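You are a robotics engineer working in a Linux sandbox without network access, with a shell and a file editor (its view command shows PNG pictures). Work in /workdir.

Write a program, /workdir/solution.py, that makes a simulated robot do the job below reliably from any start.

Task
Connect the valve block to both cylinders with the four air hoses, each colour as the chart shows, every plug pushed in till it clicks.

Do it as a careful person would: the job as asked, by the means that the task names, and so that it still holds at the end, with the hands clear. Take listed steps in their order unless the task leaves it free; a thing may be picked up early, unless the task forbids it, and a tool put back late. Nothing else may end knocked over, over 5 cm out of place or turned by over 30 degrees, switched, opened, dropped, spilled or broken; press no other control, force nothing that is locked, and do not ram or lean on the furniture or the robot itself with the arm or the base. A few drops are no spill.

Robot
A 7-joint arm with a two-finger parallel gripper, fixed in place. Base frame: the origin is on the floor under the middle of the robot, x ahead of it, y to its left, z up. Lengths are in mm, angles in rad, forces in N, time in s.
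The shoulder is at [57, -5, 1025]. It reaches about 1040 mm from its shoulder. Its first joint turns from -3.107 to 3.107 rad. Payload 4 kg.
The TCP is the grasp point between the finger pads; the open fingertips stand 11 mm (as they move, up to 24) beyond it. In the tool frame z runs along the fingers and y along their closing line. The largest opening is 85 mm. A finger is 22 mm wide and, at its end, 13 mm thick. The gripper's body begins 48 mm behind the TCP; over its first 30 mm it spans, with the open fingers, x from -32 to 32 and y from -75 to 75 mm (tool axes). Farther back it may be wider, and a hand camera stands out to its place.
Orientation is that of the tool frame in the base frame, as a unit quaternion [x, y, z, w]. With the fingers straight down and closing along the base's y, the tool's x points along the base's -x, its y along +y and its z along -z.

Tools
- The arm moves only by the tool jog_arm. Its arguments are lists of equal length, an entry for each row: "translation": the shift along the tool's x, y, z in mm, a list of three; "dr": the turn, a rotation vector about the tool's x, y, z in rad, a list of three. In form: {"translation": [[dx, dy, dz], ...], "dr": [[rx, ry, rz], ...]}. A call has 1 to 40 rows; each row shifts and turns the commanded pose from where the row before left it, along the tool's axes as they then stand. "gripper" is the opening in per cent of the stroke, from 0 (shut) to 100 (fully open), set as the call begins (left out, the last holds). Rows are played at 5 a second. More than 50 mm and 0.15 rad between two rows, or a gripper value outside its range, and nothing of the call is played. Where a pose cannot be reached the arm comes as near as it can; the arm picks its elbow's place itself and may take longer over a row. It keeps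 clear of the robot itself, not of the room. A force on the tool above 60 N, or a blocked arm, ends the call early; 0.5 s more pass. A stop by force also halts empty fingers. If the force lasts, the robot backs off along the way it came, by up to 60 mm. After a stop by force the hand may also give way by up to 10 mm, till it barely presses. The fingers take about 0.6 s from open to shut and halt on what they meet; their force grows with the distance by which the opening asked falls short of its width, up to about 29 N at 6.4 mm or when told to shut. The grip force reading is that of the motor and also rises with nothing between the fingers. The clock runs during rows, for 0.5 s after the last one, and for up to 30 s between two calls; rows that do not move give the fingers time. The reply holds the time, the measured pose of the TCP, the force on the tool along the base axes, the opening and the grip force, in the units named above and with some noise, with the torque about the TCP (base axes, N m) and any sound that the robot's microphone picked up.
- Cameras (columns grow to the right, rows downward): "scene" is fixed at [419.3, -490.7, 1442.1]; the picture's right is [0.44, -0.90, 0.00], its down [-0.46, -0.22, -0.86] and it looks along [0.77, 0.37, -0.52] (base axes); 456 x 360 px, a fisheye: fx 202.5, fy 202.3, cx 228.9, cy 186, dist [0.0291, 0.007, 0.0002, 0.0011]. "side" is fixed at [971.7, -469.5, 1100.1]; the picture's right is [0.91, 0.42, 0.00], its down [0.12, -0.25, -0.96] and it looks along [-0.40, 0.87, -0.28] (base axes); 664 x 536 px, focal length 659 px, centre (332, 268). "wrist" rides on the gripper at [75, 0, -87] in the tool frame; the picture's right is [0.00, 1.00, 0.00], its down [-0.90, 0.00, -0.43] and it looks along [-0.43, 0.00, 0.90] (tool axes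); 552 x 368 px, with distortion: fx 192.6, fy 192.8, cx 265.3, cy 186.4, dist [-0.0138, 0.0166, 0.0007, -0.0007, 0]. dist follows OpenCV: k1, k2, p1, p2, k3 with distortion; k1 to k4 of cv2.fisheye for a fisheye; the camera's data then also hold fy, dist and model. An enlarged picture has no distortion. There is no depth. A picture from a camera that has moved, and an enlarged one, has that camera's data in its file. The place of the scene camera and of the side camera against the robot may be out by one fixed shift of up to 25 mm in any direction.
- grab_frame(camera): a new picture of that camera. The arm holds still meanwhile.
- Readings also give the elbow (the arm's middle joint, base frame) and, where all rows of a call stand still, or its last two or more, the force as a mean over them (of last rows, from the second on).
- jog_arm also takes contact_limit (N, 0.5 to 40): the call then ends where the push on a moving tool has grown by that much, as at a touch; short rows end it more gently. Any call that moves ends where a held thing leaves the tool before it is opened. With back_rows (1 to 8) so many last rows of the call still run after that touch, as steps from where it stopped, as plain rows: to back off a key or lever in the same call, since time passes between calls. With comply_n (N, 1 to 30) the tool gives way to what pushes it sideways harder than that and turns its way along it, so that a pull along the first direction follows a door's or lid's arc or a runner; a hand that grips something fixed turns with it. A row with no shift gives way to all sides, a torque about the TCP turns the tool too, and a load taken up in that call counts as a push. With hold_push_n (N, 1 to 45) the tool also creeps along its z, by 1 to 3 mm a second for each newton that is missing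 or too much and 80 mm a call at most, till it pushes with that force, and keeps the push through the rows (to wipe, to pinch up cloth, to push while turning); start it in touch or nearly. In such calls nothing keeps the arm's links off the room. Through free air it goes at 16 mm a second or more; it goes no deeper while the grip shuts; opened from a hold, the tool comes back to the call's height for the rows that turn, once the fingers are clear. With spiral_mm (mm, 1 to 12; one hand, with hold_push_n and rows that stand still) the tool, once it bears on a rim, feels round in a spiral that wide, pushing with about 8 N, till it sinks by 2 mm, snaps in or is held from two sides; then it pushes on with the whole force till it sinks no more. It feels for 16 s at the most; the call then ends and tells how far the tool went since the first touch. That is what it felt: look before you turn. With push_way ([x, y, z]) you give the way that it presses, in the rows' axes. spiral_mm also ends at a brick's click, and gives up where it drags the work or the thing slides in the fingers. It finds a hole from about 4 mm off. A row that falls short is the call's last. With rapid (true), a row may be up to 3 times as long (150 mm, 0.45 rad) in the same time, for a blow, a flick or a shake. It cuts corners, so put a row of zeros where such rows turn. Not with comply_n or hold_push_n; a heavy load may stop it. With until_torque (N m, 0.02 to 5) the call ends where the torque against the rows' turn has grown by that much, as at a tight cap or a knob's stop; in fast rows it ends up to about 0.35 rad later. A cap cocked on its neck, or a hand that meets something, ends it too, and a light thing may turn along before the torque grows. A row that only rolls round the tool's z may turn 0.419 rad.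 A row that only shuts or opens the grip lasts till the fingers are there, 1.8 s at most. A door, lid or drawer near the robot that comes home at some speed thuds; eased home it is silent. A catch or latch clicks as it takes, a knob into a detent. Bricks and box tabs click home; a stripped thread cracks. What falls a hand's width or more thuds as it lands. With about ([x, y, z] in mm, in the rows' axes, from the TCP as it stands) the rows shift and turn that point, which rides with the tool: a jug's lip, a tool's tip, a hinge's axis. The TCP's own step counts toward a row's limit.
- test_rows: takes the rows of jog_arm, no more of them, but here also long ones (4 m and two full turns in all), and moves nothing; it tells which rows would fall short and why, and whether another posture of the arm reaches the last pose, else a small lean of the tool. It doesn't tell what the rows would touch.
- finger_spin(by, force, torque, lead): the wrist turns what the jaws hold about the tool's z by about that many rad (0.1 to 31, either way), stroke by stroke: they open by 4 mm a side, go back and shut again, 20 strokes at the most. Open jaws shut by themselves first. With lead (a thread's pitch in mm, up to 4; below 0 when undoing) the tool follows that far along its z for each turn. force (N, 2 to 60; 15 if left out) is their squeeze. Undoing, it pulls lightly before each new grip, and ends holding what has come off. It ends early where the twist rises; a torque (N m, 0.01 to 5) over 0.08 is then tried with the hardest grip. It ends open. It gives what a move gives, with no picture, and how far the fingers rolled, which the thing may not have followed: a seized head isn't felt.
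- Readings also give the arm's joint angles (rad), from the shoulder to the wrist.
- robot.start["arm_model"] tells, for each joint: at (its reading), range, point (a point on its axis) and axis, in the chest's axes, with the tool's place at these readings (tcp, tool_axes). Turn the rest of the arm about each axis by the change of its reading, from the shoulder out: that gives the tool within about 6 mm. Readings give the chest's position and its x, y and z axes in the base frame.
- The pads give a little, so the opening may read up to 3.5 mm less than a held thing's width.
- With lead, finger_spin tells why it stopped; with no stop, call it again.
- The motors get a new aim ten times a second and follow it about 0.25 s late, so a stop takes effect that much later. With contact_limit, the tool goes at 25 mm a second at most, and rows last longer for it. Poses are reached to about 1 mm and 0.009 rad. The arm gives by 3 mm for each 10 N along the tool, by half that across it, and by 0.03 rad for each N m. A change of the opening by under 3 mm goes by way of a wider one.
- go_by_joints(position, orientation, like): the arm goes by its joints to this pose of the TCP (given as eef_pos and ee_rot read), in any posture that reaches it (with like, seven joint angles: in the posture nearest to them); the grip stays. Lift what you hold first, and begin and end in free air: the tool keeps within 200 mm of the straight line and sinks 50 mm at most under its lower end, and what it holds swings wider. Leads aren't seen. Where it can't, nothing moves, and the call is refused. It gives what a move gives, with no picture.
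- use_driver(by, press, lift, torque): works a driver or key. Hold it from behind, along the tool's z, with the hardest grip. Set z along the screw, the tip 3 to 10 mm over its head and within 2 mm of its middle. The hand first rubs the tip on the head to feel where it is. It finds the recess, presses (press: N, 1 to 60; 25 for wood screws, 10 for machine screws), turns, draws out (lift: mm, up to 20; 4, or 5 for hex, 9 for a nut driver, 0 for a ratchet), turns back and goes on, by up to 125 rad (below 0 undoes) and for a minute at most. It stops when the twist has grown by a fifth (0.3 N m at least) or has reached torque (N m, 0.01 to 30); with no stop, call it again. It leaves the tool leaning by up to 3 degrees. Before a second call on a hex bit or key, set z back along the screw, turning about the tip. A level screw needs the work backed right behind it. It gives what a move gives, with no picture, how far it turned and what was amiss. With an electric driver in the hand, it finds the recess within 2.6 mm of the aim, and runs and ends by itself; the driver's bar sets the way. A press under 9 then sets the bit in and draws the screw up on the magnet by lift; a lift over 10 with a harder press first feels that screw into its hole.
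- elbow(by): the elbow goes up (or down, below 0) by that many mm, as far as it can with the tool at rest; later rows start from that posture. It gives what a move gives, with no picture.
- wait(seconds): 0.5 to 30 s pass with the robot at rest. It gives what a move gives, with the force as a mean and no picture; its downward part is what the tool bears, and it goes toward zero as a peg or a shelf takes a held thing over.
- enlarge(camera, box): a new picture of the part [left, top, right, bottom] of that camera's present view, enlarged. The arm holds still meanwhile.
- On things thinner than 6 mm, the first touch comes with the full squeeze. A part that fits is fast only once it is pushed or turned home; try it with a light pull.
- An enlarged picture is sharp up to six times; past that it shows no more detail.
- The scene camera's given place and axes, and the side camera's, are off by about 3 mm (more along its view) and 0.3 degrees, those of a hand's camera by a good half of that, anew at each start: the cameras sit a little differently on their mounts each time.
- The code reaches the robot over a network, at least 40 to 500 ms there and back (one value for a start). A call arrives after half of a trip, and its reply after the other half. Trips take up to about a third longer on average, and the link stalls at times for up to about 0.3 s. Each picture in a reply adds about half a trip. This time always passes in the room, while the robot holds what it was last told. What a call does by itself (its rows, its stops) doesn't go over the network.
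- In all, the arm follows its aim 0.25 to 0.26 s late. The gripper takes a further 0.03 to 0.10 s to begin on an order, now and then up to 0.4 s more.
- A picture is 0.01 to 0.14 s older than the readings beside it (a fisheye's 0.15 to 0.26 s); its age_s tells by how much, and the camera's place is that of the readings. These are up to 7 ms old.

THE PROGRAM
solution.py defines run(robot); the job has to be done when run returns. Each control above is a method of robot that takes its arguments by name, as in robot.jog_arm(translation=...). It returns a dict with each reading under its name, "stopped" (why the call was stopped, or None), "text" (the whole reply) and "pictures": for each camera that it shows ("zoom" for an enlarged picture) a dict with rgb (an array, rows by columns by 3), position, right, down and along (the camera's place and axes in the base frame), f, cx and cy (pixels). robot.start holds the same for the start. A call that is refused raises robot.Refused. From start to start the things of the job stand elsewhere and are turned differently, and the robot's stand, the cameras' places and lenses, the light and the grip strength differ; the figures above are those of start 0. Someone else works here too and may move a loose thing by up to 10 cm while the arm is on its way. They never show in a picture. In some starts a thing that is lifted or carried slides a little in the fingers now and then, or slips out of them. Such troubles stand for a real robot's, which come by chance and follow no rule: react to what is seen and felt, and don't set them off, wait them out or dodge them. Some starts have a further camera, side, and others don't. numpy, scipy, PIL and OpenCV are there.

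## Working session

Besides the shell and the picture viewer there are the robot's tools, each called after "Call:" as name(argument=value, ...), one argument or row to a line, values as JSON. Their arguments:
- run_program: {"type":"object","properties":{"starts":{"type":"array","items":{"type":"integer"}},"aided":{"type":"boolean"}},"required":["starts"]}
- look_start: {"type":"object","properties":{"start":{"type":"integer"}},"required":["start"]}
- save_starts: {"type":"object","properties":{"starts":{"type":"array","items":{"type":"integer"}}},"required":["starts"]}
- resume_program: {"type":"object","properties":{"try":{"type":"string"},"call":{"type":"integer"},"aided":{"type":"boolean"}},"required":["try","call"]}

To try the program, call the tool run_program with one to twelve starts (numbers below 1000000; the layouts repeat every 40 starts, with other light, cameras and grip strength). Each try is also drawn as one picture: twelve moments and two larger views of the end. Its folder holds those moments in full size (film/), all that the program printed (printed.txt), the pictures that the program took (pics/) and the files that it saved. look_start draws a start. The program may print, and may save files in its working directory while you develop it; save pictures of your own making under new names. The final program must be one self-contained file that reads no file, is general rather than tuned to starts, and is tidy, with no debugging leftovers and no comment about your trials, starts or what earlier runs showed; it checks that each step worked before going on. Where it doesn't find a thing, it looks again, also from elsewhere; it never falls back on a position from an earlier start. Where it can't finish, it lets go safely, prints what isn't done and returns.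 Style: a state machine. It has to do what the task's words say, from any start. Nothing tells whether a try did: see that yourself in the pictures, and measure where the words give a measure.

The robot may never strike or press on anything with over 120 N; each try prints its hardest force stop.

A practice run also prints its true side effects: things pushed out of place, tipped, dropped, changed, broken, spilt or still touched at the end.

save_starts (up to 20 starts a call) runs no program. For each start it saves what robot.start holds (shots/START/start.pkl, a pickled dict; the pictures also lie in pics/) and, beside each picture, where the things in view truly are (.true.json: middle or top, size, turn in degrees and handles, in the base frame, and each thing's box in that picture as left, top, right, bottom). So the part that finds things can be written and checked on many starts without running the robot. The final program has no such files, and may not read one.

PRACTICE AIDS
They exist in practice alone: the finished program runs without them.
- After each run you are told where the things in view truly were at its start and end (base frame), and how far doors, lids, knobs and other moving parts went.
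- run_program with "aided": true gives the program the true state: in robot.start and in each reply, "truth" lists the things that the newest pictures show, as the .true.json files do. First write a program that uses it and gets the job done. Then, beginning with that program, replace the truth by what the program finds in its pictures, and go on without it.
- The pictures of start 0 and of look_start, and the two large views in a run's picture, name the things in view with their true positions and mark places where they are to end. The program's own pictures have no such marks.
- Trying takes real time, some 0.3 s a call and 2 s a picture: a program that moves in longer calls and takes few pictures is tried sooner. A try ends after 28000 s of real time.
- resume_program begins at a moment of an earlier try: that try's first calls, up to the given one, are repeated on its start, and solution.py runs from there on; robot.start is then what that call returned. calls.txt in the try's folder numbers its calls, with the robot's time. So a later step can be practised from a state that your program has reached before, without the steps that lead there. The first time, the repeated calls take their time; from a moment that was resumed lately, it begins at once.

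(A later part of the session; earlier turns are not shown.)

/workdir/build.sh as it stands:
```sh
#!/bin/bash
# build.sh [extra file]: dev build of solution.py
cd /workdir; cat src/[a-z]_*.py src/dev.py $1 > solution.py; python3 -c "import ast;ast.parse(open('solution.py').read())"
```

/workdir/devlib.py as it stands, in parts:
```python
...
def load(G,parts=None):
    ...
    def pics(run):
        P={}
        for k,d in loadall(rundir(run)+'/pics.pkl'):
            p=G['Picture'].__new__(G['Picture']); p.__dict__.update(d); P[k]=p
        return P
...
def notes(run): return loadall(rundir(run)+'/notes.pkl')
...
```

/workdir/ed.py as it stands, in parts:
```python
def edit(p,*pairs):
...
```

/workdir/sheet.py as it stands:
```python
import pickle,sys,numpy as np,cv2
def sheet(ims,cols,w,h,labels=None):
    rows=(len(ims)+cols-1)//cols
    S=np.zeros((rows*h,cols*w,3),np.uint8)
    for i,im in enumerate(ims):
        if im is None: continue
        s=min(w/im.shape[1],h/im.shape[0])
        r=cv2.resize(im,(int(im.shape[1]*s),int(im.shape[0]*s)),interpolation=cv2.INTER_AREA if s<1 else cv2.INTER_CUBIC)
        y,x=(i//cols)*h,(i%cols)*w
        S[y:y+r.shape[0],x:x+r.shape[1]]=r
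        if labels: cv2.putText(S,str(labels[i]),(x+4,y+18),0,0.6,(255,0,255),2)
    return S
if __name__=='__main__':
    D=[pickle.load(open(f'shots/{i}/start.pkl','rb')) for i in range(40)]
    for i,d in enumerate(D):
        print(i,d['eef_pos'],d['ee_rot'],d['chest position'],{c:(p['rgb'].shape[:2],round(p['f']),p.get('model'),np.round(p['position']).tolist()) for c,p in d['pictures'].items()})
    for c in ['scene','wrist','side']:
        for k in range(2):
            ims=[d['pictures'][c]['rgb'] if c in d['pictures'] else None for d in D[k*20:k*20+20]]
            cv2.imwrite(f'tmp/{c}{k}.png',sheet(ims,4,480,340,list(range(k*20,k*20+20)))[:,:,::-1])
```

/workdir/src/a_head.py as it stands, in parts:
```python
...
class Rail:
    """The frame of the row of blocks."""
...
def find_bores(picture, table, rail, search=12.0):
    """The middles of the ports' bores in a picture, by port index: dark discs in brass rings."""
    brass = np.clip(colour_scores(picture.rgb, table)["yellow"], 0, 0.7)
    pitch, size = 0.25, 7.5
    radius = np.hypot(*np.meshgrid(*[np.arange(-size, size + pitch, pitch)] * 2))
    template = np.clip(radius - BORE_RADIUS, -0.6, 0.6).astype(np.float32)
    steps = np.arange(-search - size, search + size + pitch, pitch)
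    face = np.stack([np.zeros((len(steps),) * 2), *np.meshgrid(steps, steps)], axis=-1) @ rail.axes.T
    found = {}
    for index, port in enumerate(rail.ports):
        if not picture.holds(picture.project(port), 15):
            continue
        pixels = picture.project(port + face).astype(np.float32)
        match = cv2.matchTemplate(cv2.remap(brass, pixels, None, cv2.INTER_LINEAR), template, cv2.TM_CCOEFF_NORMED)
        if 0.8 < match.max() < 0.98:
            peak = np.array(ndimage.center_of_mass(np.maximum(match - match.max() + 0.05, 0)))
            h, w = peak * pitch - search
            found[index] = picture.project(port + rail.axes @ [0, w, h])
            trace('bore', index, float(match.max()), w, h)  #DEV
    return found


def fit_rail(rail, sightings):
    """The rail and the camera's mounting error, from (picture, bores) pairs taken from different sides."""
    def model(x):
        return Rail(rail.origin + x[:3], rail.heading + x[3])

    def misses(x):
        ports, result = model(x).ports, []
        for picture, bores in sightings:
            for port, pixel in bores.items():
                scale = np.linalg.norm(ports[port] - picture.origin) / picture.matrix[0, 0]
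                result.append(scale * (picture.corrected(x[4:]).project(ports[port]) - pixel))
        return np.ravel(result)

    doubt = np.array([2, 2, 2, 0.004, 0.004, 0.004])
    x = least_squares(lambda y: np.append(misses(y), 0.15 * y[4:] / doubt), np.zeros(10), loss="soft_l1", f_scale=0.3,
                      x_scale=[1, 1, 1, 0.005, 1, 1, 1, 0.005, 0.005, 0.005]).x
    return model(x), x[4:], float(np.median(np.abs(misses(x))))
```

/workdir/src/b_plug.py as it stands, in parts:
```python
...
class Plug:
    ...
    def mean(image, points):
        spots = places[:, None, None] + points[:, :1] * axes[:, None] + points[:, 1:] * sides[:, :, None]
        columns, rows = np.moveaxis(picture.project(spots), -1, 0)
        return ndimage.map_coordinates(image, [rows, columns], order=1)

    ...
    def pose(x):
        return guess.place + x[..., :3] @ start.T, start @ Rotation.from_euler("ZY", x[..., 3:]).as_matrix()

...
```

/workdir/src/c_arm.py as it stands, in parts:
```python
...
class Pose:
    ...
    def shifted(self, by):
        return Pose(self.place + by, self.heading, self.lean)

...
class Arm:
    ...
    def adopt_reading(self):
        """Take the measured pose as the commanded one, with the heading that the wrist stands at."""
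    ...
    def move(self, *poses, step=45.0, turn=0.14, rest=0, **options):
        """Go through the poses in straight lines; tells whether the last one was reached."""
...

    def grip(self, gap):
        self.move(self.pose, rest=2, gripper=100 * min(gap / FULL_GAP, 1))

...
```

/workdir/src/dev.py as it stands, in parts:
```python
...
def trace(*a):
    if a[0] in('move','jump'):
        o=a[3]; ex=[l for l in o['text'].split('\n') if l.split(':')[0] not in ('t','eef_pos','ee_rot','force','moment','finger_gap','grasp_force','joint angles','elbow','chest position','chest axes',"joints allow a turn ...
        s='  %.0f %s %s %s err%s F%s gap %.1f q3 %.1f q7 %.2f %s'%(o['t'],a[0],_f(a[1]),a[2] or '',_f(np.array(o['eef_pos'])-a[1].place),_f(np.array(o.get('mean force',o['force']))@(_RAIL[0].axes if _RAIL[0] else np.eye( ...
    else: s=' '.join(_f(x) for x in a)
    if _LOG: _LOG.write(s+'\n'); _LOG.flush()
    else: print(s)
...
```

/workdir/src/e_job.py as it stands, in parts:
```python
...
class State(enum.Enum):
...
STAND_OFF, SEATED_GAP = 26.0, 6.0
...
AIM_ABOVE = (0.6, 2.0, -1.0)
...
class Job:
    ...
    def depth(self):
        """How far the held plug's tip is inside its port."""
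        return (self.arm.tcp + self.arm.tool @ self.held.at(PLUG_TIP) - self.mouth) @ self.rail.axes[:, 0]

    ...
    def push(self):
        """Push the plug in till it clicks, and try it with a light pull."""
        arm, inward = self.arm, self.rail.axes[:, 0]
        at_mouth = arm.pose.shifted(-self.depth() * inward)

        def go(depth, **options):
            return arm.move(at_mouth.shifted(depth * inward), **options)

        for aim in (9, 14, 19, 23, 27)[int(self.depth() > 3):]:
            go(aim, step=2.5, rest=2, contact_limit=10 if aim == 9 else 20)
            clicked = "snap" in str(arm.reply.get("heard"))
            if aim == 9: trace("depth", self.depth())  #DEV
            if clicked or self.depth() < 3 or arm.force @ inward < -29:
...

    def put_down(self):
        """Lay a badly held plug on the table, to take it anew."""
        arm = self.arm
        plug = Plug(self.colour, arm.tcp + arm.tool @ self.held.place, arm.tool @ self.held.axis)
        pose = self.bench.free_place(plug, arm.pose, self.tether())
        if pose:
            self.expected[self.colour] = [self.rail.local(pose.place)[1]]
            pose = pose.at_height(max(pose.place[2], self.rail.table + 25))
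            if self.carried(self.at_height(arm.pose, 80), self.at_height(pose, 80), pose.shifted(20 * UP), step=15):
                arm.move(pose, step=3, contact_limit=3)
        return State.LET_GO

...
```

View /workdir/tmp/a.png

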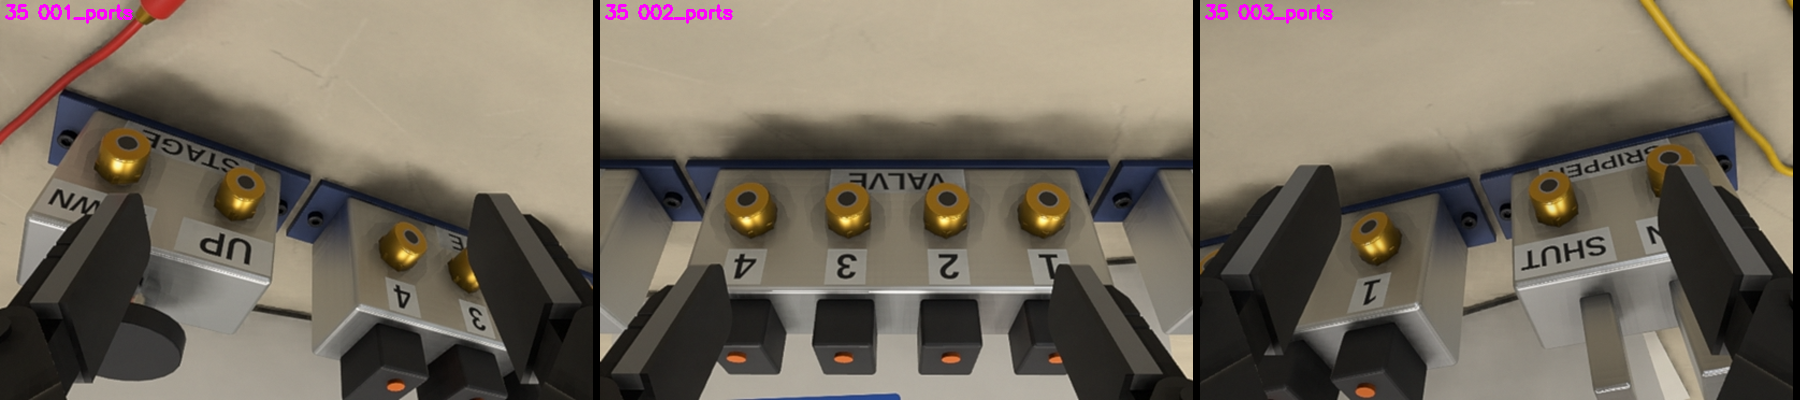

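```bash
cd /workdir && cat > clk2.py <<'E'
import sys,re,glob,numpy as np
V=lambda k,x:[float(v) for v in re.search(k+r'\[(.*?)\]',x).group(1).split()]
R=[]
for r in [d for a in sys.argv[1:] for d in sorted(glob.glob('runs/'+a+'*'))]:
    if r.endswith('024_start35'): continue
    L=open(r+'/log.txt').read().split('\n');prev=''
    for i,l in enumerate(L):
        if l.startswith('== PUSH') and prev.startswith('== AIM'):
            hl=[x for x in L[max(0,i-12):i] if x.startswith('held')]
            j=i+1;M=[]
            while not L[j].startswith(('pull','MISS','==')):
                if L[j].startswith('  '): M.append(L[j])
                j+=1
            if len(M)>1:
              F=np.array([V('F',m) for m in M]); P=np.array([V(r'P\(',m) for m in M])+np.array([V('err',m) for m in M])
              P0=np.array(V(r'P\(',L[i-1]))+V('err',L[i-1])
              mx=-F[:,0].min(); ok='snap' in M[-1]
              R.append((mx+(not ok)*10,'%s %s%s held%s p%s q3 %s e0%s | '%(r[5:].replace('_start',' '),l.split()[2][0],l.split()[3],V('held ',hl[-1]),hl[-1].split('[')[2].split()[2].rstrip(']'),M[0].split('q3')[1].split()[0],V('err',L[i-1]))+' '.join('F(%.0f %.0f %.0f)z%.1f'%(*f,p[2]-P0[2]) for f,p in zip(F,P))+(' snap' if ok else ''),V('held ',hl[-1]),l.split()[3]))
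        if l.startswith('=='): prev=l
R.sort(key=lambda x:-x[0])
for x in R[:26]: print(x[1])
print()
for x in R[-8:]: print(x[1])
A=np.array([[x[0],*x[2],int(x[3])] for x in R])
for lo in range(13,22): 
    m=(A[:,3]>=lo)&(A[:,3]<lo+1)
    if m.any(): print('z',lo,m.sum(),A[m,0].mean().round(1),A[m,0].max())
for p in range(8): m=A[:,4]==p; print('port',p,A[m,0].mean().round(1),A[m,3].mean().round(1))
E
python3 clk2.py 023 024; grep -n "HOLD_DEPTH\|PLUG_TIP\|PITCH" src/[abd]*.py
```

```text
024 30 y0 held[-2.8, 0.5, 21.5] p1.6 q3 -0.8 e0[-0.4, -0.4, 1.8] | F(-3 0 -3)z-2.4 F(-6 0 -2)z-2.7 F(-16 -3 3)z-2.4 F(-22 -3 2)z-2.1 F(-34 -4 2)z-5.6 F(-11 2 -6)z-6.0
023 25 b7 held[0.7, -0.0, 15.8] p13.5 q3 -0.6 e0[-1.2, -0.9, 1.4] | F(1 -0 0)z1.0 F(-14 0 8)z-0.8 F(-20 0 6)z-1.2 F(-24 1 -0)z-1.2 F(-29 2 1)z-1.1
024 19 y0 held[-2.4, -2.1, 20.3] p-2.7 q3 -0.1 e0[-0.2, -0.2, -0.2] | F(-3 1 -3)z-0.9 F(-6 1 -0)z-1.1 F(-14 -0 4)z-1.1 F(-17 -1 2)z-0.9 F(-29 -1 -2)z-2.8 F(-8 -1 -12)z-3.2
024 36 y0 held[-0.7, 0.0, 20.7] p4.7 q3 -0.7 e0[-0.8, -0.6, 0.8] | F(-5 -0 -3)z-1.4 F(-8 -1 1)z-1.6 F(-15 -2 3)z-1.6 F(-19 -1 2)z-1.3 F(-29 1 -2)z-3.6 F(-10 3 -8)z-3.8
024 30 y4 held[0.9, -0.2, 19.2] p2.1 q3 -0.6 e0[0.3, 0.2, -0.2] | F(-4 -0 1)z-1.8 F(-8 -1 1)z-1.9 F(-15 -1 2)z-1.7 F(-20 -1 3)z-1.4 F(-26 -0 3)z-1.3
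024 30 r2 held[-5.2, 0.2, 17.9] p9.7 q3 -0.8 e0[-0.2, -0.1, -0.1] | F(-3 0 -3)z-2.3 F(-5 0 -1)z-2.3 F(-15 -1 2)z-2.1 F(-19 -3 4)z-2.2 F(-24 -2 3)z-1.9
024 30 y0 held[-4.4, -0.2, 19.6] p-2.3 q3 -0.2 e0[2.0, -0.6, 0.5] | F(-3 -2 -1)z-3.0 F(-7 -4 -0)z-3.1 F(-14 -5 3)z-2.9 F(-19 -5 4)z-2.9 F(-23 -5 2)z-2.8
024 36 y4 held[-0.1, 0.2, 20.0] p0.3 q3 -0.5 e0[0.4, 0.3, -0.2] | F(-4 -1 -3)z-2.6 F(-6 -1 -0)z-3.0 F(-14 0 1)z-2.9 F(-18 0 3)z-2.6 F(-22 -0 2)z-2.5
024 22 y4 held[1.3, 1.6, 19.7] p3.0 q3 -0.8 e0[0.8, 0.4, -0.1] | F(-4 3 -3)z-0.9 F(-6 2 0)z-1.2 F(-14 2 3)z-1.2 F(-19 1 2)z-0.8 F(-22 1 2)z-0.7
024 19 r1 held[-2.3, -2.0, 16.4] p7.4 q3 0.5 e0[0.6, 0.1, -0.7] | F(-3 2 -3)z-1.2 F(-6 0 -0)z-1.3 F(-13 -1 5)z-1.3 F(-18 -0 4)z-1.0 F(-22 -1 4)z-0.9
024 28 g5 held[0.9, -0.9, 13.8] p12.1 q3 0.2 e0[-0.3, -0.2, 0.9] | F(-6 -1 3)z-1.2 F(-13 1 4)z-0.9 F(-17 -1 4)z-1.0 F(-17 -1 1)z-0.9 F(-19 0 2)z-0.5 F(-9 -2 -8)z0.4
024 36 b7 held[-0.4, -0.0, 18.5] p6.2 q3 -0.9 e0[0.7, -0.4, 1.2] | F(-3 1 -1)z-0.8 F(-7 1 0)z-0.5 F(-13 2 4)z-0.6 F(-18 1 2)z-0.3 F(-18 1 2)z-0.7 F(8 -1 -8)z-1.3
023 8 r1 held[-2.1, -0.4, 19.1] p7.1 q3 0.7 e0[-0.4, 0.3, 0.4] | F(-4 -2 -1)z-0.9 F(-7 -0 -2)z-0.8 F(-13 -1 2)z-0.6 F(-18 -1 4)z-0.5 F(-17 0 2)z-0.9 F(8 3 -10)z-1.4
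024 19 r2 held[-1.5, -1.9, 19.7] p1.0 q3 0.2 e0[1.5, 0.9, -0.7] | F(-3 -1 -3)z-1.0 F(-6 1 -0)z-1.1 F(-12 -1 4)z-1.2 F(-17 -1 4)z-0.9 F(-18 -1 1)z-1.2 F(9 -1 -12)z-1.4
023 22 y4 held[1.2, 1.0, 18.3] p4.4 q3 -0.6 e0[0.9, -0.9, 1.3] | F(-4 0 4)z0.6 F(-7 1 3)z0.8 F(-13 0 2)z1.1 F(-17 -0 4)z1.1 F(-18 1 -0)z1.1 F(8 -0 -12)z0.3
023 3 y4 held[0.4, -0.2, 18.4] p3.7 q3 -0.6 e0[0.7, -1.7, 1.6] | F(-3 -1 0)z-0.6 F(-9 0 1)z-0.4 F(-16 -2 4)z-0.3 F(-17 -2 2)z-0.1 F(7 -1 -8)z-0.5
023 5 g6 held[-1.3, -0.2, 15.6] p13.2 q3 0.5 e0[-0.3, 0.3, 2.3] | F(-7 1 4)z0.0 F(-13 0 4)z0.3 F(-15 1 4)z0.7 F(-17 0 2)z0.9 F(7 -1 -7)z1.8
024 32 y4 held[-2.5, -1.7, 17.7] p5.7 q3 0.3 e0[-0.8, 0.2, -1.0] | F(-5 1 2)z0.8 F(-10 0 2)z0.9 F(-16 -0 2)z1.0 F(-16 0 2)z0.7 F(6 1 -7)z0.2
023 3 y0 held[-0.8, -0.2, 18.4] p3.1 q3 -0.6 e0[-1.0, -0.6, 0.6] | F(-4 0 -1)z-1.1 F(-9 -1 1)z-1.0 F(-15 -2 3)z-1.0 F(-16 -2 2)z-1.1 F(7 5 -6)z-1.6
023 15 b7 held[2.2, 2.7, 14.9] p12.8 q3 0.6 e0[0.4, 0.1, 2.3] | F(-4 0 3)z-0.1 F(-10 1 4)z0.2 F(-14 -0 3)z0.3 F(-16 0 4)z0.5 F(9 -3 -7)z0.1
023 16 r2 held[0.0, 0.1, 18.9] p5.3 q3 -0.6 e0[-0.4, -0.3, 0.7] | F(-3 -0 -0)z-0.4 F(-8 -1 2)z-0.4 F(-16 -2 4)z-0.1 F(-16 -1 1)z-0.2 F(8 1 -9)z-0.9
024 30 g6 held[-0.8, -0.0, 18.9] p5.6 q3 -0.7 e0[-0.1, 0.5, -0.6] | F(-3 0 1)z-0.3 F(-8 -0 1)z0.1 F(-15 -1 3)z0.2 F(-16 -1 2)z0.1 F(11 0 -8)z-0.6
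023 16 y0 held[0.5, 0.1, 19.1] p1.1 q3 0.9 e0[-0.3, -0.1, 0.3] | F(-3 0 -1)z0.1 F(-9 -0 2)z0.4 F(-14 -0 2)z0.1 F(-16 -1 1)z-0.1 F(7 3 -6)z-0.6
024 32 r1 held[1.5, -1.2, 19.4] p8.4 q3 0.8 e0[-0.6, 0.7, 0.9] | F(-3 1 -1)z-0.7 F(-8 -0 1)z-0.8 F(-14 -0 3)z-0.6 F(-15 -1 1)z-0.7 F(9 1 -10)z-1.2
024 33 b7 held[1.1, -0.3, 16.8] p5.5 q3 -0.6 e0[-0.2, -0.0, 1.2] | F(-3 -0 1)z-0.3 F(-9 0 2)z0.0 F(-15 -0 2)z-0.0 F(-15 0 2)z-0.6 F(8 -1 -7)z-1.1
023 16 y4 held[1.1, 0.0, 18.8] p5.7 q3 -0.7 e0[0.7, -0.9, -0.0] | F(-3 -1 1)z-0.6 F(-8 -0 1)z-0.1 F(-12 -2 2)z-0.3 F(-15 -1 4)z-0.5 F(8 0 -7)z-0.9

024 28 y0 held[1.1, -0.7, 16.2] p7.2 q3 0.8 e0[-0.5, 0.6, 1.3] | F(-2 -0 1)z-1.2 F(-9 -1 3)z-0.8 F(-9 0 -0)z-1.0 F(4 0 -4)z-1.4
024 31 b3 held[0.1, 0.5, 17.5] p4.0 q3 -0.4 e0[-0.4, -0.5, 0.3] | F(-3 0 -2)z-1.1 F(-8 -0 1)z-1.2 F(-9 -1 2)z-1.1 F(7 -0 -6)z-1.4
024 34 r2 held[-1.5, -0.5, 18.0] p9.9 q3 -0.5 e0[-0.3, -0.2, 1.1] | F(-4 1 1)z-0.8 F(-9 2 1)z-0.1 F(-9 1 1)z-0.5 F(5 0 -4)z-0.8
024 36 g5 held[-0.4, 0.2, 17.6] p11.2 q3 0.3 e0[-1.3, -1.2, -0.1] | F(-3 -2 -1)z-0.3 F(-8 -1 2)z-0.3 F(-9 -1 1)z-0.1 F(6 1 -6)z-0.5
023 11 y4 held[-0.8, 1.3, 17.6] p7.7 q3 -0.4 e0[0.3, -0.6, 1.4] | F(-3 -1 1)z0.4 F(-9 0 4)z0.4 F(-9 -1 2)z0.5 F(9 -0 -7)z0.2
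023 11 b3 held[-1.5, 1.4, 17.1] p6.4 q3 0.7 e0[0.7, 0.3, 0.6] | F(-3 0 1)z0.8 F(-8 -1 3)z0.8 F(-9 0 1)z1.2 F(8 1 -6)z0.8
023 3 g5 held[-2.3, -0.2, 17.7] p13.4 q3 0.5 e0[-1.1, 0.9, 0.8] | F(-3 1 1)z-0.1 F(-7 0 2)z-0.1 F(-9 0 2)z0.2 F(9 1 -5)z-0.4
023 28 y4 held[0.9, -0.8, 16.9] p8.4 q3 -0.6 e0[1.2, 1.0, 1.4] | F(-3 2 1)z0.2 F(-8 2 4)z0.3 F(-9 2 1)z0.4 F(8 2 -7)z0.3
z 13 1 28.6 28.6
z 14 6 21.6 25.9
z 15 20 21.5 39.1
z 16 36 20.6 31.9
z 17 54 20.6 34.0
z 18 45 22.2 28.5
z 19 15 25.5 36.0
z 20 3 36.7 39.1
z 21 1 44.2 44.2
port 0 24.5 18.0
port 1 21.8 17.7
port 2 21.8 18.0
port 3 20.7 17.3
port 4 23.2 18.1
port 5 21.1 17.0
port 6 21.0 17.2
port 7 22.0 16.0
src/a_head.py:35:BUTTON_U, BUTTON_H, BUTTON_PITCH = 31.0, 101.5, 46.0
src/a_head.py:178:        drop = 3 * BUTTON_PITCH / np.linalg.norm(last - first)
src/b_plug.py:10:PLUG_RADIUS, SLEEVE_FRONT, PLUG_TIP, PLUG_END = 7.5, 18.0, 32.0, -16.0
src/d_plan.py:4:HOLD_DEPTH, HOSE_WIDTH = 17.0, 4.5
src/d_plan.py:6:PITCH = 0.1
src/d_plan.py:121:            holds.append((plug.at(PLUG_TIP), heading, 7.0, 1.0))
src/d_plan.py:144:            for turn, pitch, extra in ((0, PITCH, 0), (0, -0.04, 0.15), (np.pi, 0, 0.1)):
src/d_plan.py:147:                pose = self.kinematics.within_reach(Pose(middle + HOLD_DEPTH * UP, heading + turn, wish))
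src/d_plan.py:151:                pose = pose.shifted(-HOLD_DEPTH * pose.rotation.apply(UP))
src/d_plan.py:180:            again = Pose(place + HOLD_DEPTH * UP, heading_of(plug.axis) + turn)
src/d_plan.py:208:    return (along > PLUG_END - margin) & (along < PLUG_TIP + 2 * margin) & (np.abs(across) < radius + margin)
```

```bash
cd /workdir && cp -r src src_024 && cat ed.py && python3 - <<'E'
from ed import edit
edit('src/a_head.py',
("""        match = cv2.matchTemplate(cv2.remap(brass, pixels, None, cv2.INTER_LINEAR), template, cv2.TM_CCOEFF_NORMED)
        if 0.8 < match.max() < 0.98:
""","""        patch = cv2.remap(brass, pixels, None, cv2.INTER_LINEAR)
        contrast = cv2.matchTemplate(patch, template, cv2.TM_CCOEFF) / template.size / template.var()
        match = cv2.matchTemplate(patch, template, cv2.TM_CCOEFF_NORMED) * (contrast > 0.2)
        if match[1:-1, 1:-1].max() == match.max() > 0.8:
"""),
("""            trace('bore', index, float(match.max()), w, h)  #DEV""","""            trace('bore', index, float(match.max()), float(contrast.flat[match.argmax()]), w, h)  #DEV"""),
("""    doubt = np.array([2, 2, 2, 0.004, 0.004, 0.004])
    x = least_squares(lambda y: np.append(misses(y), 0.15 * y[4:] / doubt), np.zeros(10), loss="soft_l1", f_scale=0.3,
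                      x_scale=[1, 1, 1, 0.005, 1, 1, 1, 0.005, 0.005, 0.005]).x
""","""    def costs(x):
        miss = misses(x)
        return np.append(miss / (1 + (miss / 0.4) ** 2) ** 0.4, 0.15 * x[4:] / scale[4:])

    scale = np.array([2, 2, 2, 0.004, 2, 2, 2, 0.004, 0.004, 0.004])
    rough = least_squares(lambda x: misses(np.append(x, np.zeros(6))), np.zeros(4), loss="soft_l1", x_scale=scale[:4]).x
    x = least_squares(costs, np.append(rough, np.zeros(6)), x_scale=scale).x
"""))
E
sed -i 's/e\[:150\]/e[:330]/' src/dev.py; cat devlib.py | head -40; ./build.sh
```

```text
def edit(p,*pairs):
    s=open(p).read()
    for a,b in pairs:
        if isinstance(a,tuple):
            i=s.index(a[0]); j=s.index(a[1],i); s=s[:i]+b+s[j:]
        else:
            assert a in s,(p,a)
            s=s.replace(a,b)
    open(p,'w').write(s)
import pickle,glob,re
from sheet import sheet
def loadall(path):
    out=[]
    with open(path,'rb') as f:
        while True:
            try: out.append(pickle.load(f))
            except EOFError: return out
def load(G,parts=None):
    n=G['__name__']; G['__name__']='offline'
    import sys,types; sys.modules.setdefault('offline',types.ModuleType('offline'))
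    for f in sorted(glob.glob('src/[a-z]_*.py'))+['src/dev.py']: exec(compile(open(f).read(),f,'exec'),G)
    G['__name__']=n
    def pics(run):
        P={}
        for k,d in loadall(rundir(run)+'/pics.pkl'):
            p=G['Picture'].__new__(G['Picture']); p.__dict__.update(d); P[k]=p
        return P
    G['pics']=pics; G['np'].set_printoptions(precision=2,suppress=True,linewidth=200)
def rundir(run): return run if '/' in str(run) else sorted(glob.glob('runs/%03d_*'%int(run)))[-1]
def notes(run): return loadall(rundir(run)+'/notes.pkl')
def view(ims,cols=3,w=552,h=368,labels=None,name='tmp/a.png'):
    import cv2; cv2.imwrite(name,sheet(ims,cols,w,h,labels)[:,:,::-1])
```

```bash
cd /workdir && cat > chk_rail.py <<'E'
import devlib,glob,sys
devlib.load(globals())
C=[]
def trace(*a):
    if a[0]=='bore': C.append(a[1:])
rng=np.random.default_rng(0)
for r in sorted(glob.glob('runs/01[345]*')+glob.glob('runs/02[34]*')):
    P=pics(r); N=dict(n for n in devlib.notes(r) if n[0]=='rail'); o,h,c,table=N['rail']
    rail=Rail(o+rng.normal(0,2.5,3),h+rng.normal(0,.006))
    S=[(p,find_bores(p,table,rail)) for k,p in P.items() if 'ports' in k]
    ra,co,m=fit_rail(rail,S)
    H=[(k,find_bores(p,table,ra,4.0)) for k,p in P.items() if 'held' in k]
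    print(r[5:],[len(b) for _,b in S],ra.origin-o,co[:3],co[3:]*1000,round(m,2),'held views w/o bores',sum(not b for _,b in H),len(H))
C=np.array(C); print(np.percentile(C[:,1],[0,1,5,50,100]),np.percentile(C[:,2],[0,1,5,50,100]))
E
python3 chk_rail.py
```

```text
013_start17 [3, 4, 2] [0.   0.07 0.01] [-2.58  0.3   0.1 ] [-1.08  2.16 -3.23] 0.03 held views w/o bores 13 26
013_start2 [3, 4, 2] [ 0.05 -0.04 -0.17] [-0.63 -0.81 -5.39] [-2.47  0.49 -0.38] 0.04 held views w/o bores 12 27
014_start1 [3, 4, 2] [-0.01  0.03  0.02] [-0.88  1.59 -0.26] [-2.8   0.64 -1.84] 0.04 held views w/o bores 2 13
014_start13 [3, 4, 3] [0.   0.05 0.06] [ 0.63 -1.47  0.29] [ 0.34  1.09 -1.52] 0.04 held views w/o bores 0 15
014_start20 [3, 4, 2] [ 0.02 -0.03  0.01] [-0.6  -1.71  1.02] [ 1.29 -0.08 -2.27] 0.03 held views w/o bores 0 13
014_start23 [3, 4, 2] [-0.01 -0.01 -0.01] [-0.08  0.87  0.27] [-1.89 -1.76  0.55] 0.02 held views w/o bores 0 18
014_start37 [3, 4, 2] [-0.   -0.01 -0.03] [-1.87  2.06  1.4 ] [ 0.01 -0.65 -2.31] 0.03 held views w/o bores 0 10
014_start4 [3, 4, 2] [-0.04  0.08 -0.02] [-3.26  0.49 -3.12] [-0.51  2.67 -2.14] 0.02 held views w/o bores 0 16
015_start0 [3, 4, 2] [-0.    0.01  0.02] [-0.71  0.68  2.29] [ 0.62 -4.08 -1.05] 0.03 held views w/o bores 0 16
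015_start10 [3, 4, 2] [ 0.03 -0.02 -0.03] [0.09 0.28 2.46] [ 0.81 -1.02  0.66] 0.02 held views w/o bores 0 11
015_start12 [3, 4, 3] [ 0.02 -0.03 -0.03] [-0.88 -0.25 -1.1 ] [-0.4  -1.71  0.12] 0.04 held views w/o bores 1 15
015_start14 [3, 4, 2] [-0.01 -0.04 -0.04] [-0.79  0.79 -0.14] [-2.15  1.45 -3.27] 0.03 held views w/o bores 1 13
015_start18 [3, 4, 1] [ 0.53 -0.82 -0.85] [0.64 1.65 0.77] [-1.85 -0.5  -0.48] 0.02 held views w/o bores 0 14
015_start21 [3, 4, 2] [-0.01  0.01 -0.  ] [-1.41  1.02 -0.17] [-1.62  1.61  2.98] 0.04 held views w/o bores 1 9
015_start24 [3, 4, 2] [-0.02 -0.01 -0.02] [ 0.45  0.98 -2.45] [-2.54  1.46 -0.04] 0.04 held views w/o bores 0 12
015_start28 [3, 4, 2] [-0. -0.  0.] [-1.34 -0.2   0.87] [ 0.6   3.02 -0.43] 0.03 held views w/o bores 0 9
015_start33 [3, 4, 2] [ 0.08 -0.1  -0.1 ] [ 3.16  1.07 -3.66] [-1.65  0.37 -1.25] 0.04 held views w/o bores 0 12
015_start6 [3, 4, 2] [ 0.02 -0.01 -0.03] [-0.88  2.35 -2.34] [-2.78  2.44  1.87] 0.04 held views w/o bores 0 12
015_start7 [3, 4, 2] [ 0.01  0.03 -0.01] [ 0.34 -0.43 -2.97] [ 0.96  0.31 -1.6 ] 0.02 held views w/o bores 0 17
015_start9 [3, 4, 2] [-0.   -0.04  0.  ] [ 1.64 -0.2   2.51] [ 0.2   1.13 -0.62] 0.02 held views w/o bores 1 12
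023_start11 [3, 4, 2] [-0.01 -0.    0.02] [1.32 0.56 2.99] [-0.42  4.31 -3.73] 0.03 held views w/o bores 0 16
023_start15 [3, 4, 2] [ 0.01 -0.04 -0.03] [2.01 0.17 2.54] [ 1.03 -0.44  0.58] 0.02 held views w/o bores 0 17
023_start16 [3, 4, 2] [ 0.01 -0.02 -0.03] [ 0.4  -0.77 -1.73] [0.79 0.51 1.08] 0.02 held views w/o bores 0 11
023_start22 [3, 4, 2] [-0.    0.03  0.04] [-0.02  0.94  2.9 ] [ 1.09 -0.02 -1.77] 0.03 held views w/o bores 0 8
023_start25 [2, 4, 2] [ 0.01 -0.    0.01] [ 0.97 -0.34 -0.54] [ 0.46  1.8  -3.78] 0.02 held views w/o bores 0 18
023_start26 [3, 4, 2] [-0.04  0.02  0.07] [-1.16  0.9   3.58] [-0.64  1.12 -2.06] 0.05 held views w/o bores 2 17
023_start27 [3, 4, 2] [ 0.09 -0.09 -0.05] [ 2.73  0.08 -2.37] [-1.02 -2.18  1.74] 0.03 held views w/o bores 0 15
023_start28 [3, 4, 2] [ 0.02 -0.09 -0.03] [-1.22 -0.2   0.89] [ 0.43  2.32 -0.51] 0.01 held views w/o bores 0 9
023_start3 [3, 4, 2] [-0.   -0.01 -0.02] [ 0.54  0.21 -1.02] [-0.9  -1.29  0.33] 0.02 held views w/o bores 2 9
023_start33 [3, 4, 2] [ 0.05 -0.08 -0.08] [ 3.25  0.83 -3.25] [-0.82  0.23 -1.41] 0.03 held views w/o bores 0 13
023_start5 [3, 4, 2] [-0.82  1.22 -0.17] [-0.3  2.4 -0.3] [ 0.79  1.18 -1.  ] 0.02 held views w/o bores 0 12
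023_start8 [3, 4, 2] [0.   0.   0.01] [ 0.18 -0.45  0.67] [-2.34  0.58  1.88] 0.02 held views w/o bores 0 17
024_start19 [2, 4, 2] [-0.    0.02 -0.01] [-1.63  1.17  1.83] [-3.42  1.15  0.12] 0.04 held views w/o bores 0 15
024_start22 [3, 4, 2] [-0.   -0.01  0.05] [0.35 1.01 2.94] [ 1.04 -0.31 -1.42] 0.04 held views w/o bores 0 12
024_start28 [3, 4, 2] [-0.01  0.06  0.03] [-1.12 -0.1   0.97] [ 0.47  2.75 -0.17] 0.02 held views w/o bores 0 12
024_start29 [3, 4, 2] [-0.01  0.01  0.03] [0.21 0.43 3.15] [-0.59  0.34  2.51] 0.03 held views w/o bores 0 10
024_start30 [3, 4, 2] [-0.01  0.01  0.01] [0.12 0.   0.35] [-0.23  2.44  0.13] 0.03 held views w/o bores 0 18
024_start31 [3, 4, 3] [ 0.    0.01 -0.  ] [-1.47  1.13  0.12] [-1.2  -3.46  0.8 ] 0.02 held views w/o bores 0 12
024_start32 [3, 4, 2] [ 0.05 -0.02  0.  ] [-0.52 -1.41 -0.61] [0.65 0.93 0.67] 0.03 held views w/o bores 0 15
024_start33 [3, 4, 2] [ 0.04 -0.05 -0.02] [ 3.49  1.01 -3.29] [-1.16  0.41 -0.67] 0.04 held views w/o bores 1 12
024_start34 [3, 4, 3] [0.01 0.   0.01] [-0.72 -1.87 -1.18] [ 0.81 -1.2  -1.45] 0.02 held views w/o bores 0 12
024_start35 [3, 4, 2] [ 0.5   0.76 -2.68] [ 1.76 -0.27  1.76] [ 1.58  0.27 -0.86] 0.02 held views w/o bores 14 31
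024_start36 [3, 4, 2] [0.   0.   0.01] [-1.26 -1.72 -0.37] [ 1.04 -0.6   3.31] 0.02 held views w/o bores 0 12
024_start39 [3, 4, 2] [-0.02  0.02 -0.04] [-1.47  1.52 -1.84] [-1.12  3.01 -2.63] 0.02 held views w/o bores 0 17
[0.8  0.83 0.86 0.88 0.94] [0.44 0.46 0.48 0.53 0.57]
```

```bash
cd /workdir && python3 - <<'E'
from ed import edit
edit('src/c_arm.py',
("""    def grip(self, gap):
""","""    def press(self, way, force, rows, **options):
        \"\"\"Creep along a way till the hand bears on something with that force; returns what was heard.\"\"\"
        self.move(self.pose, rest=rows - 1, hold_push_n=force, push_way=(way @ self.tool).tolist(), **options)
        return str(self.reply.get("heard"))

    def grip(self, gap):
"""))
edit('src/e_job.py',
(("        at_mouth = arm.pose.shifted(-self.depth() * inward)\n","    def put_down"),
"""        V = (self.port + sum(self.tries.values()) * 0) % 2  #DEV
        trace("depth", self.depth(), V)  #DEV
        clicked = "snap" in arm.press(inward, 16, 15, **({'spiral_mm': 3} if V == 0 else {}))
        deepest = self.depth()
        trace("deep", deepest, arm.reply["moment"])  #DEV
        if not clicked:
            clicked = "snap" in arm.press(inward, 20, 10)
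            deepest = self.depth()
            trace("deep", deepest, arm.reply["moment"])  #DEV
        arm.press(-inward, 6, 8)
        trace("pull", deepest, self.depth(), arm.force @ inward, clicked)  #DEV
        if deepest - self.depth() < 2.5 and clicked:
            arm.press(inward, 1, 5)
            self.bench.seated[self.port], self.vain[self.colour] = self.colour, []
            return State.LET_GO
        trace("MISS", deepest, arm.force @ self.rail.axes, clicked)  #DEV
        if self.depth() > 3:
            self.doubtful.add(self.port)
            return State.LET_GO
        arm.adopt_reading()
        arm.move(arm.pose.shifted((-STAND_OFF - self.depth()) * inward), step=6)
        self.misses += 1
        return State.AIM if self.misses < len(AIM_ABOVE) else State.PUT_DOWN

"""))
E
cat > tmp/short.py <<'E'
_c=Job.choose
def _choose(self):
    if len(self.bench.seated)>=3 or sum(self.tries.values())>=4: return State.PARK
    return _c(self)
Job.choose=_choose
E
./build.sh tmp/short.py
```

```text
(no output)
```

Call:
run_program(
  starts=[19,30,36,22],
)

```text
start 19: the program ran to its end; ended at 251 s after 109 calls; force stops 0; side effects: none; picture: runs/025_start19/film.png
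truly, at the start (base frame, mm): red air hose middle [510.0, -414.0, 743.0]; red plug middle [401.0, -342.0, 747.0], turned -91.0 degrees; red plug middle [400.0, -392.0, 747.0], turned -91.0 degrees; blue air hose middle [529.0, 169.0, 744.0]; blue plug middle [404.0, 197.0, 747.0], turned -96.0 degrees; blue plug middle [399.0, 147.0, 747.0], turned -96.0 degrees; yellow air hose middle [431.0, 187.0, 743.0]; yellow plug middle [306.0, 204.0, 747.0], turned -94.0 degrees; yellow plug middle [303.0, 154.0, 747.0], turned -94.0 degrees; green air hose middle [388.0, -581.0, 743.0]; green plug middle [296.0, -489.0, 747.0], turned -124.0 degrees; green plug middle [268.0, -530.0, 747.0], turned -124.0 degrees; hose chart middle [642.0, -158.0, 873.0], turned -92.0 degrees
truly, at the end (base frame, mm): red air hose middle [296.0, 38.0, 754.0]; red plug middle [314.0, -112.0, 748.0], turned 50.0 degrees; red plug middle [439.0, 42.0, 780.0], turned 90.0 degrees; blue air hose middle [494.0, 191.0, 744.0]; blue plug middle [361.0, 208.0, 748.0], turned -91.0 degrees; blue plug middle [376.0, 136.0, 748.0], turned -85.0 degrees; yellow air hose middle [329.0, -26.0, 759.0]; yellow plug middle [439.0, -143.0, 780.0], turned 89.0 degrees; yellow plug middle [440.0, 98.0, 780.0], turned 91.0 degrees; green air hose middle [388.0, -581.0, 743.0]; green plug middle [296.0, -489.0, 747.0], turned -124.0 degrees; green plug middle [268.0, -530.0, 747.0], turned -124.0 degrees; hose chart middle [642.0, -158.0, 873.0], turned -92.0 degrees
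Not done: yellow hose to GRIPPER OPEN, yellow hose to VALVE 3, red hose to GRIPPER SHUT, red hose to VALVE 1, green hose to VALVE 4, green hose to STAGE UP, blue hose to VALVE 2, blue hose to STAGE DOWN
[2, 1]

start 30: the program ran to its end; ended at 230 s after 98 calls; force stops 0; side effects: none; picture: runs/025_start30/film.png
truly, at the start (base frame, mm): red air hose middle [615.0, 305.0, 743.0]; red plug middle [510.0, 320.0, 747.0], turned -25.0 degrees; red plug middle [555.0, 298.0, 747.0], turned -25.0 degrees; blue air hose middle [144.0, 725.0, 743.0]; blue plug middle [18.0, 693.0, 747.0], turned -66.0 degrees; blue plug middle [36.0, 656.0, 747.0], turned -67.0 degrees; yellow air hose middle [206.0, 625.0, 743.0]; yellow plug middle [128.0, 524.0, 747.0], turned -27.0 degrees; yellow plug middle [169.0, 497.0, 747.0], turned -25.0 degrees; green air hose middle [755.0, 195.0, 743.0]; green plug middle [640.0, 132.0, 747.0], turned -50.0 degrees; green plug middle [672.0, 93.0, 747.0], turned -50.0 degrees
truly, at the end (base frame, mm): red air hose middle [615.0, 305.0, 743.0]; red plug middle [510.0, 320.0, 747.0], turned -25.0 degrees; red plug middle [555.0, 298.0, 747.0], turned -25.0 degrees; blue air hose middle [144.0, 725.0, 743.0]; blue plug middle [18.0, 693.0, 747.0], turned -66.0 degrees; blue plug middle [36.0, 656.0, 747.0], turned -67.0 degrees; yellow air hose middle [300.0, 393.0, 750.0]; yellow plug middle [448.0, 457.0, 780.0], turned 135.0 degrees; yellow plug middle [223.0, 540.0, 748.0], turned -169.0 degrees; green air hose middle [755.0, 195.0, 743.0]; green plug middle [640.0, 132.0, 747.0], turned -50.0 degrees; green plug middle [672.0, 93.0, 747.0], turned -50.0 degrees; hose chart middle [683.0, 587.0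, 873.0], turned -55.0 degrees
Not done: yellow hose to GRIPPER OPEN, yellow hose to VALVE 3, red hose to GRIPPER SHUT, red hose to VALVE 1, green hose to VALVE 4, green hose to STAGE UP, blue hose to VALVE 2, blue hose to STAGE DOWN
[5]

start 36: the program ran to its end; ended at 218 s after 94 calls; force stops 0; side effects: none; picture: runs/025_start36/film.png
truly, at the start (base frame, mm): red air hose middle [478.0, -132.0, 771.0]; red plug middle [365.0, -158.0, 747.0], turned -76.0 degrees; red plug middle [380.0, -208.0, 747.0], turned -74.0 degrees; blue air hose middle [627.0, 508.0, 743.0]; blue plug middle [499.0, 534.0, 747.0], turned -90.0 degrees; blue plug middle [499.0, 484.0, 747.0], turned -91.0 degrees; yellow air hose middle [555.0, 393.0, 743.0]; yellow plug middle [425.0, 402.0, 747.0], turned -83.0 degrees; yellow plug middle [431.0, 352.0, 747.0], turned -83.0 degrees; green air hose middle [466.0, -290.0, 743.0]; green plug middle [336.0, -276.0, 747.0], turned -86.0 degrees; green plug middle [340.0, -326.0, 747.0], turned -86.0 degrees
truly, at the end (base frame, mm): red air hose middle [478.0, -132.0, 771.0]; red plug middle [365.0, -158.0, 747.0], turned -76.0 degrees; red plug middle [380.0, -208.0, 747.0], turned -74.0 degrees; blue air hose middle [627.0, 508.0, 743.0]; blue plug middle [499.0, 534.0, 747.0], turned -90.0 degrees; blue plug middle [499.0, 484.0, 747.0], turned -91.0 degrees; yellow air hose middle [338.0, 70.0, 750.0]; yellow plug middle [490.0, 7.0, 780.0], turned 91.0 degrees; yellow plug middle [380.0, 235.0, 748.0], turned 150.0 degrees; green air hose middle [466.0, -290.0, 743.0]; green plug middle [336.0, -276.0, 747.0], turned -86.0 degrees; green plug middle [340.0, -326.0, 747.0], turned -86.0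 degrees; hose chart middle [748.0, -50.0, 873.0], turned -86.0 degrees
Not done: yellow hose to GRIPPER OPEN, yellow hose to VALVE 3, red hose to GRIPPER SHUT, red hose to VALVE 1, green hose to VALVE 4, green hose to STAGE UP, blue hose to VALVE 2, blue hose to STAGE DOWN
[5]

start 22: the program ran to its end; ended at 246 s after 114 calls; force stops 0; side effects: none; picture: runs/025_start22/film.png
truly, at the start (base frame, mm): red air hose middle [431.0, -195.0, 743.0]; red plug middle [342.0, -132.0, 747.0], turned -59.0 degrees; red plug middle [368.0, -175.0, 747.0], turned -59.0 degrees; blue air hose middle [548.0, 498.0, 743.0]; blue plug middle [419.0, 515.0, 747.0], turned -87.0 degrees; blue plug middle [422.0, 465.0, 747.0], turned -87.0 degrees; yellow air hose middle [423.0, 331.0, 743.0]; yellow plug middle [315.0, 392.0, 747.0], turned -119.0 degrees; yellow plug middle [291.0, 349.0, 747.0], turned -119.0 degrees; green air hose middle [396.0, -314.0, 743.0]; green plug middle [286.0, -243.0, 747.0], turned -112.0 degrees; green plug middle [267.0, -290.0, 747.0], turned -112.0 degrees
truly, at the end (base frame, mm): red air hose middle [296.0, 213.0, 753.0]; red plug middle [438.0, 99.0, 780.0], turned 91.0 degrees; red plug middle [239.0, 343.0, 748.0], turned -92.0 degrees; blue air hose middle [548.0, 498.0, 743.0]; blue plug middle [419.0, 515.0, 747.0], turned -87.0 degrees; blue plug middle [422.0, 465.0, 747.0], turned -87.0 degrees; yellow air hose middle [329.0, 122.0, 759.0]; yellow plug middle [438.0, 7.0, 780.0], turned 90.0 degrees; yellow plug middle [440.0, 248.0, 780.0], turned 90.0 degrees; green air hose middle [396.0, -314.0, 743.0]; green plug middle [286.0, -243.0, 747.0], turned -112.0 degrees; green plug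 middle [267.0, -290.0, 747.0], turned -112.0 degrees; hose chart middle [690.0, 3.0, 873.0], turned -95.0 degrees
Not done: yellow hose to GRIPPER OPEN, yellow hose to VALVE 3, red hose to GRIPPER SHUT, red hose to VALVE 1, green hose to VALVE 4, green hose to STAGE UP, blue hose to VALVE 2, blue hose to STAGE DOWN
[2, 1]
```

```bash
cd /workdir && cat > ps.sh <<'E'
for r in "$@"; do for d in runs/$r*; do echo "#### $d"; awk '/^== PUSH/{p=1; print h} /^== (LET_GO|AIM|PUT_DOWN)/{p=0} /^held/{h=$0} p' $d/log.txt | sed -E "s/'push_way': \[[^]]*\]//; s/q3 [-0-9.]+ q7 [-0-9.]+//" | cut -c1-${W:-400}; done; done
E
bash ps.sh 025_start19 025_start30
```

```text
#### runs/025_start19
held [-2.3 -2.2 18.0] [-100.0 -0.0 1.8] 0.16
== PUSH yellow 0
depth -3.47 0
  112 move P([-37.8 220.3 58.8] 0 l0.02) {'hold_push_n': 16, , 'spiral_mm': 3} err[19.5 -0.6 -0.3] F[-8.1 0.4 0.4] gap 14.8  the tool went since the first touch: [7.4, -0.5, -0.4] | heard: snap | stopped in row 15: it sank and bears again, or is held from two sides; the commanded pose is now the measured one
deep 14.97 (0.00 0.00 -0.05)
  114 move P([-18.3 219.6 58.5] 1 l0.04) {'hold_push_n': 6, } err[-0.2 0.1 -0.2] F[5.2 -0.3 -2.5] gap 14.8  
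pull 14.97 14.92 5.16 True
  116 move P([-18.3 219.6 58.5] 1 l0.04) {'hold_push_n': 1, } err[0.0 0.0 0.0] F[-0.9 0.3 0.1] gap 14.8  
held [0.3 -2.6 18.6] [-99.6 -0.4 8.9] 0.18
== PUSH yellow 4
depth -3.73 0
  170 move P([-36.5 -20.5 60.9] -0 l0.09) {'hold_push_n': 16, , 'spiral_mm': 3} err[16.5 0.7 -0.7] F[-7.9 -0.9 -0.5] gap 14.9  the tool went since the first touch: [4.4, 0.8, 1.4] | stopped in row 15: it sank and bears again, or is held from two sides; the commanded pose is now the measured one
deep 12.02 (0.00 -0.07 0.04)
  173 move P([-20.0 -19.9 60.2] -1 l0.03) {'hold_push_n': 20, } err[3.7 -0.3 -0.6] F[-16.4 0.9 4.5] gap 14.9  heard: snap
deep 15.20 (0.02 0.13 0.05)
  175 move P([-20.0 -19.9 60.2] -1 l0.03) {'hold_push_n': 6, } err[2.4 -0.3 -1.5] F[2.8 -0.7 -3.9] gap 14.9  
pull 15.20 14.51 2.81 True
  177 move P([-20.0 -19.9 60.2] -1 l0.03) {'hold_push_n': 1, } err[2.6 -0.2 -1.3] F[-0.9 -0.4 -2.1] gap 14.9  
held [-2.0 -2.3 18.8] [-99.9 -0.6 3.6] 0.22
== PUSH red 1
depth -3.24 1
  238 move P([-39.9 165.4 60.4] 0 l0.04) {'hold_push_n': 16, } err[17.1 -1.1 -1.1] F[-11.9 0.2 2.4] gap 14.9  
deep 11.43 (0.02 0.16 0.03)
  241 move P([-22.8 164.3 59.3] -0 l0.02) {'hold_push_n': 20, } err[4.3 -0.1 -0.7] F[-18.4 0.9 3.8] gap 14.9  heard: snap
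deep 15.61 (0.03 0.18 0.02)
  243 move P([-22.8 164.3 59.3] -0 l0.02) {'hold_push_n': 6, } err[2.5 0.1 -1.3] F[2.7 -0.8 -6.1] gap 14.9  
pull 15.61 14.33 2.68 True
  245 move P([-22.8 164.3 59.3] -0 l0.02) {'hold_push_n': 1, } err[2.7 0.2 -1.1] F[-1.4 -1.2 -3.8] gap 14.9  
#### runs/025_start30
held [0.8 0.2 18.7] [-100.0 -0.1 1.0] 0.19
== PUSH yellow 4
depth -3.83 0
  175 move P([-35.3 -22.8 61.2] 0 l0.01) {'hold_push_n': 16, , 'spiral_mm': 3} err[10.9 11.1 -2.8] F[-7.9 -1.0 -1.0] gap 15.0  the tool went since the first touch: [3.0, 3.2, 0.5]
deep 10.76 (-0.10 0.03 -0.13)
  177 move P([-19.8 -22.6 58.4] -1 l0.03) {'hold_push_n': 20, } err[0.1 0.5 0.1] F[-18.8 -4.2 1.7] gap 15.0  
deep 10.98 (-0.21 0.06 -0.09)
  179 move P([-19.8 -22.6 58.4] -1 l0.03) {'hold_push_n': 6, } err[-2.1 -1.7 -0.2] F[2.8 -2.6 -5.5] gap 15.0  
pull 10.98 8.38 2.80 False
MISS 10.98 [2.8 -2.6 -5.5] False
held [0.8 0.2 18.7] [-100.0 -0.1 1.0] 0.19
== PUSH yellow 4
depth 5.20 0
  220 move P([-29.2 -23.0 58.2] 0 l0.00) {'hold_push_n': 16, , 'spiral_mm': 3} err[7.0 7.0 0.4] F[-7.9 0.4 2.6] gap 14.7  the tool went since the first touch: [5.4, 5.3, 1.4] | heard: snap | stopped in row 15: it sank and bears again, or is held from two sides; the commanded pose is now the measured one
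deep 13.91 (0.04 0.01 0.02)
  222 move P([-19.3 -23.0 58.7] 0 l0.06) {'hold_push_n': 6, } err[-0.1 -0.1 -0.2] F[5.8 0.9 -2.1] gap 14.7  
pull 13.91 13.91 5.80 True
  224 move P([-19.3 -23.0 58.7] 0 l0.06) {'hold_push_n': 1, } err[0.0 0.0 0.1] F[-1.9 0.4 1.1] gap 14.7  
```

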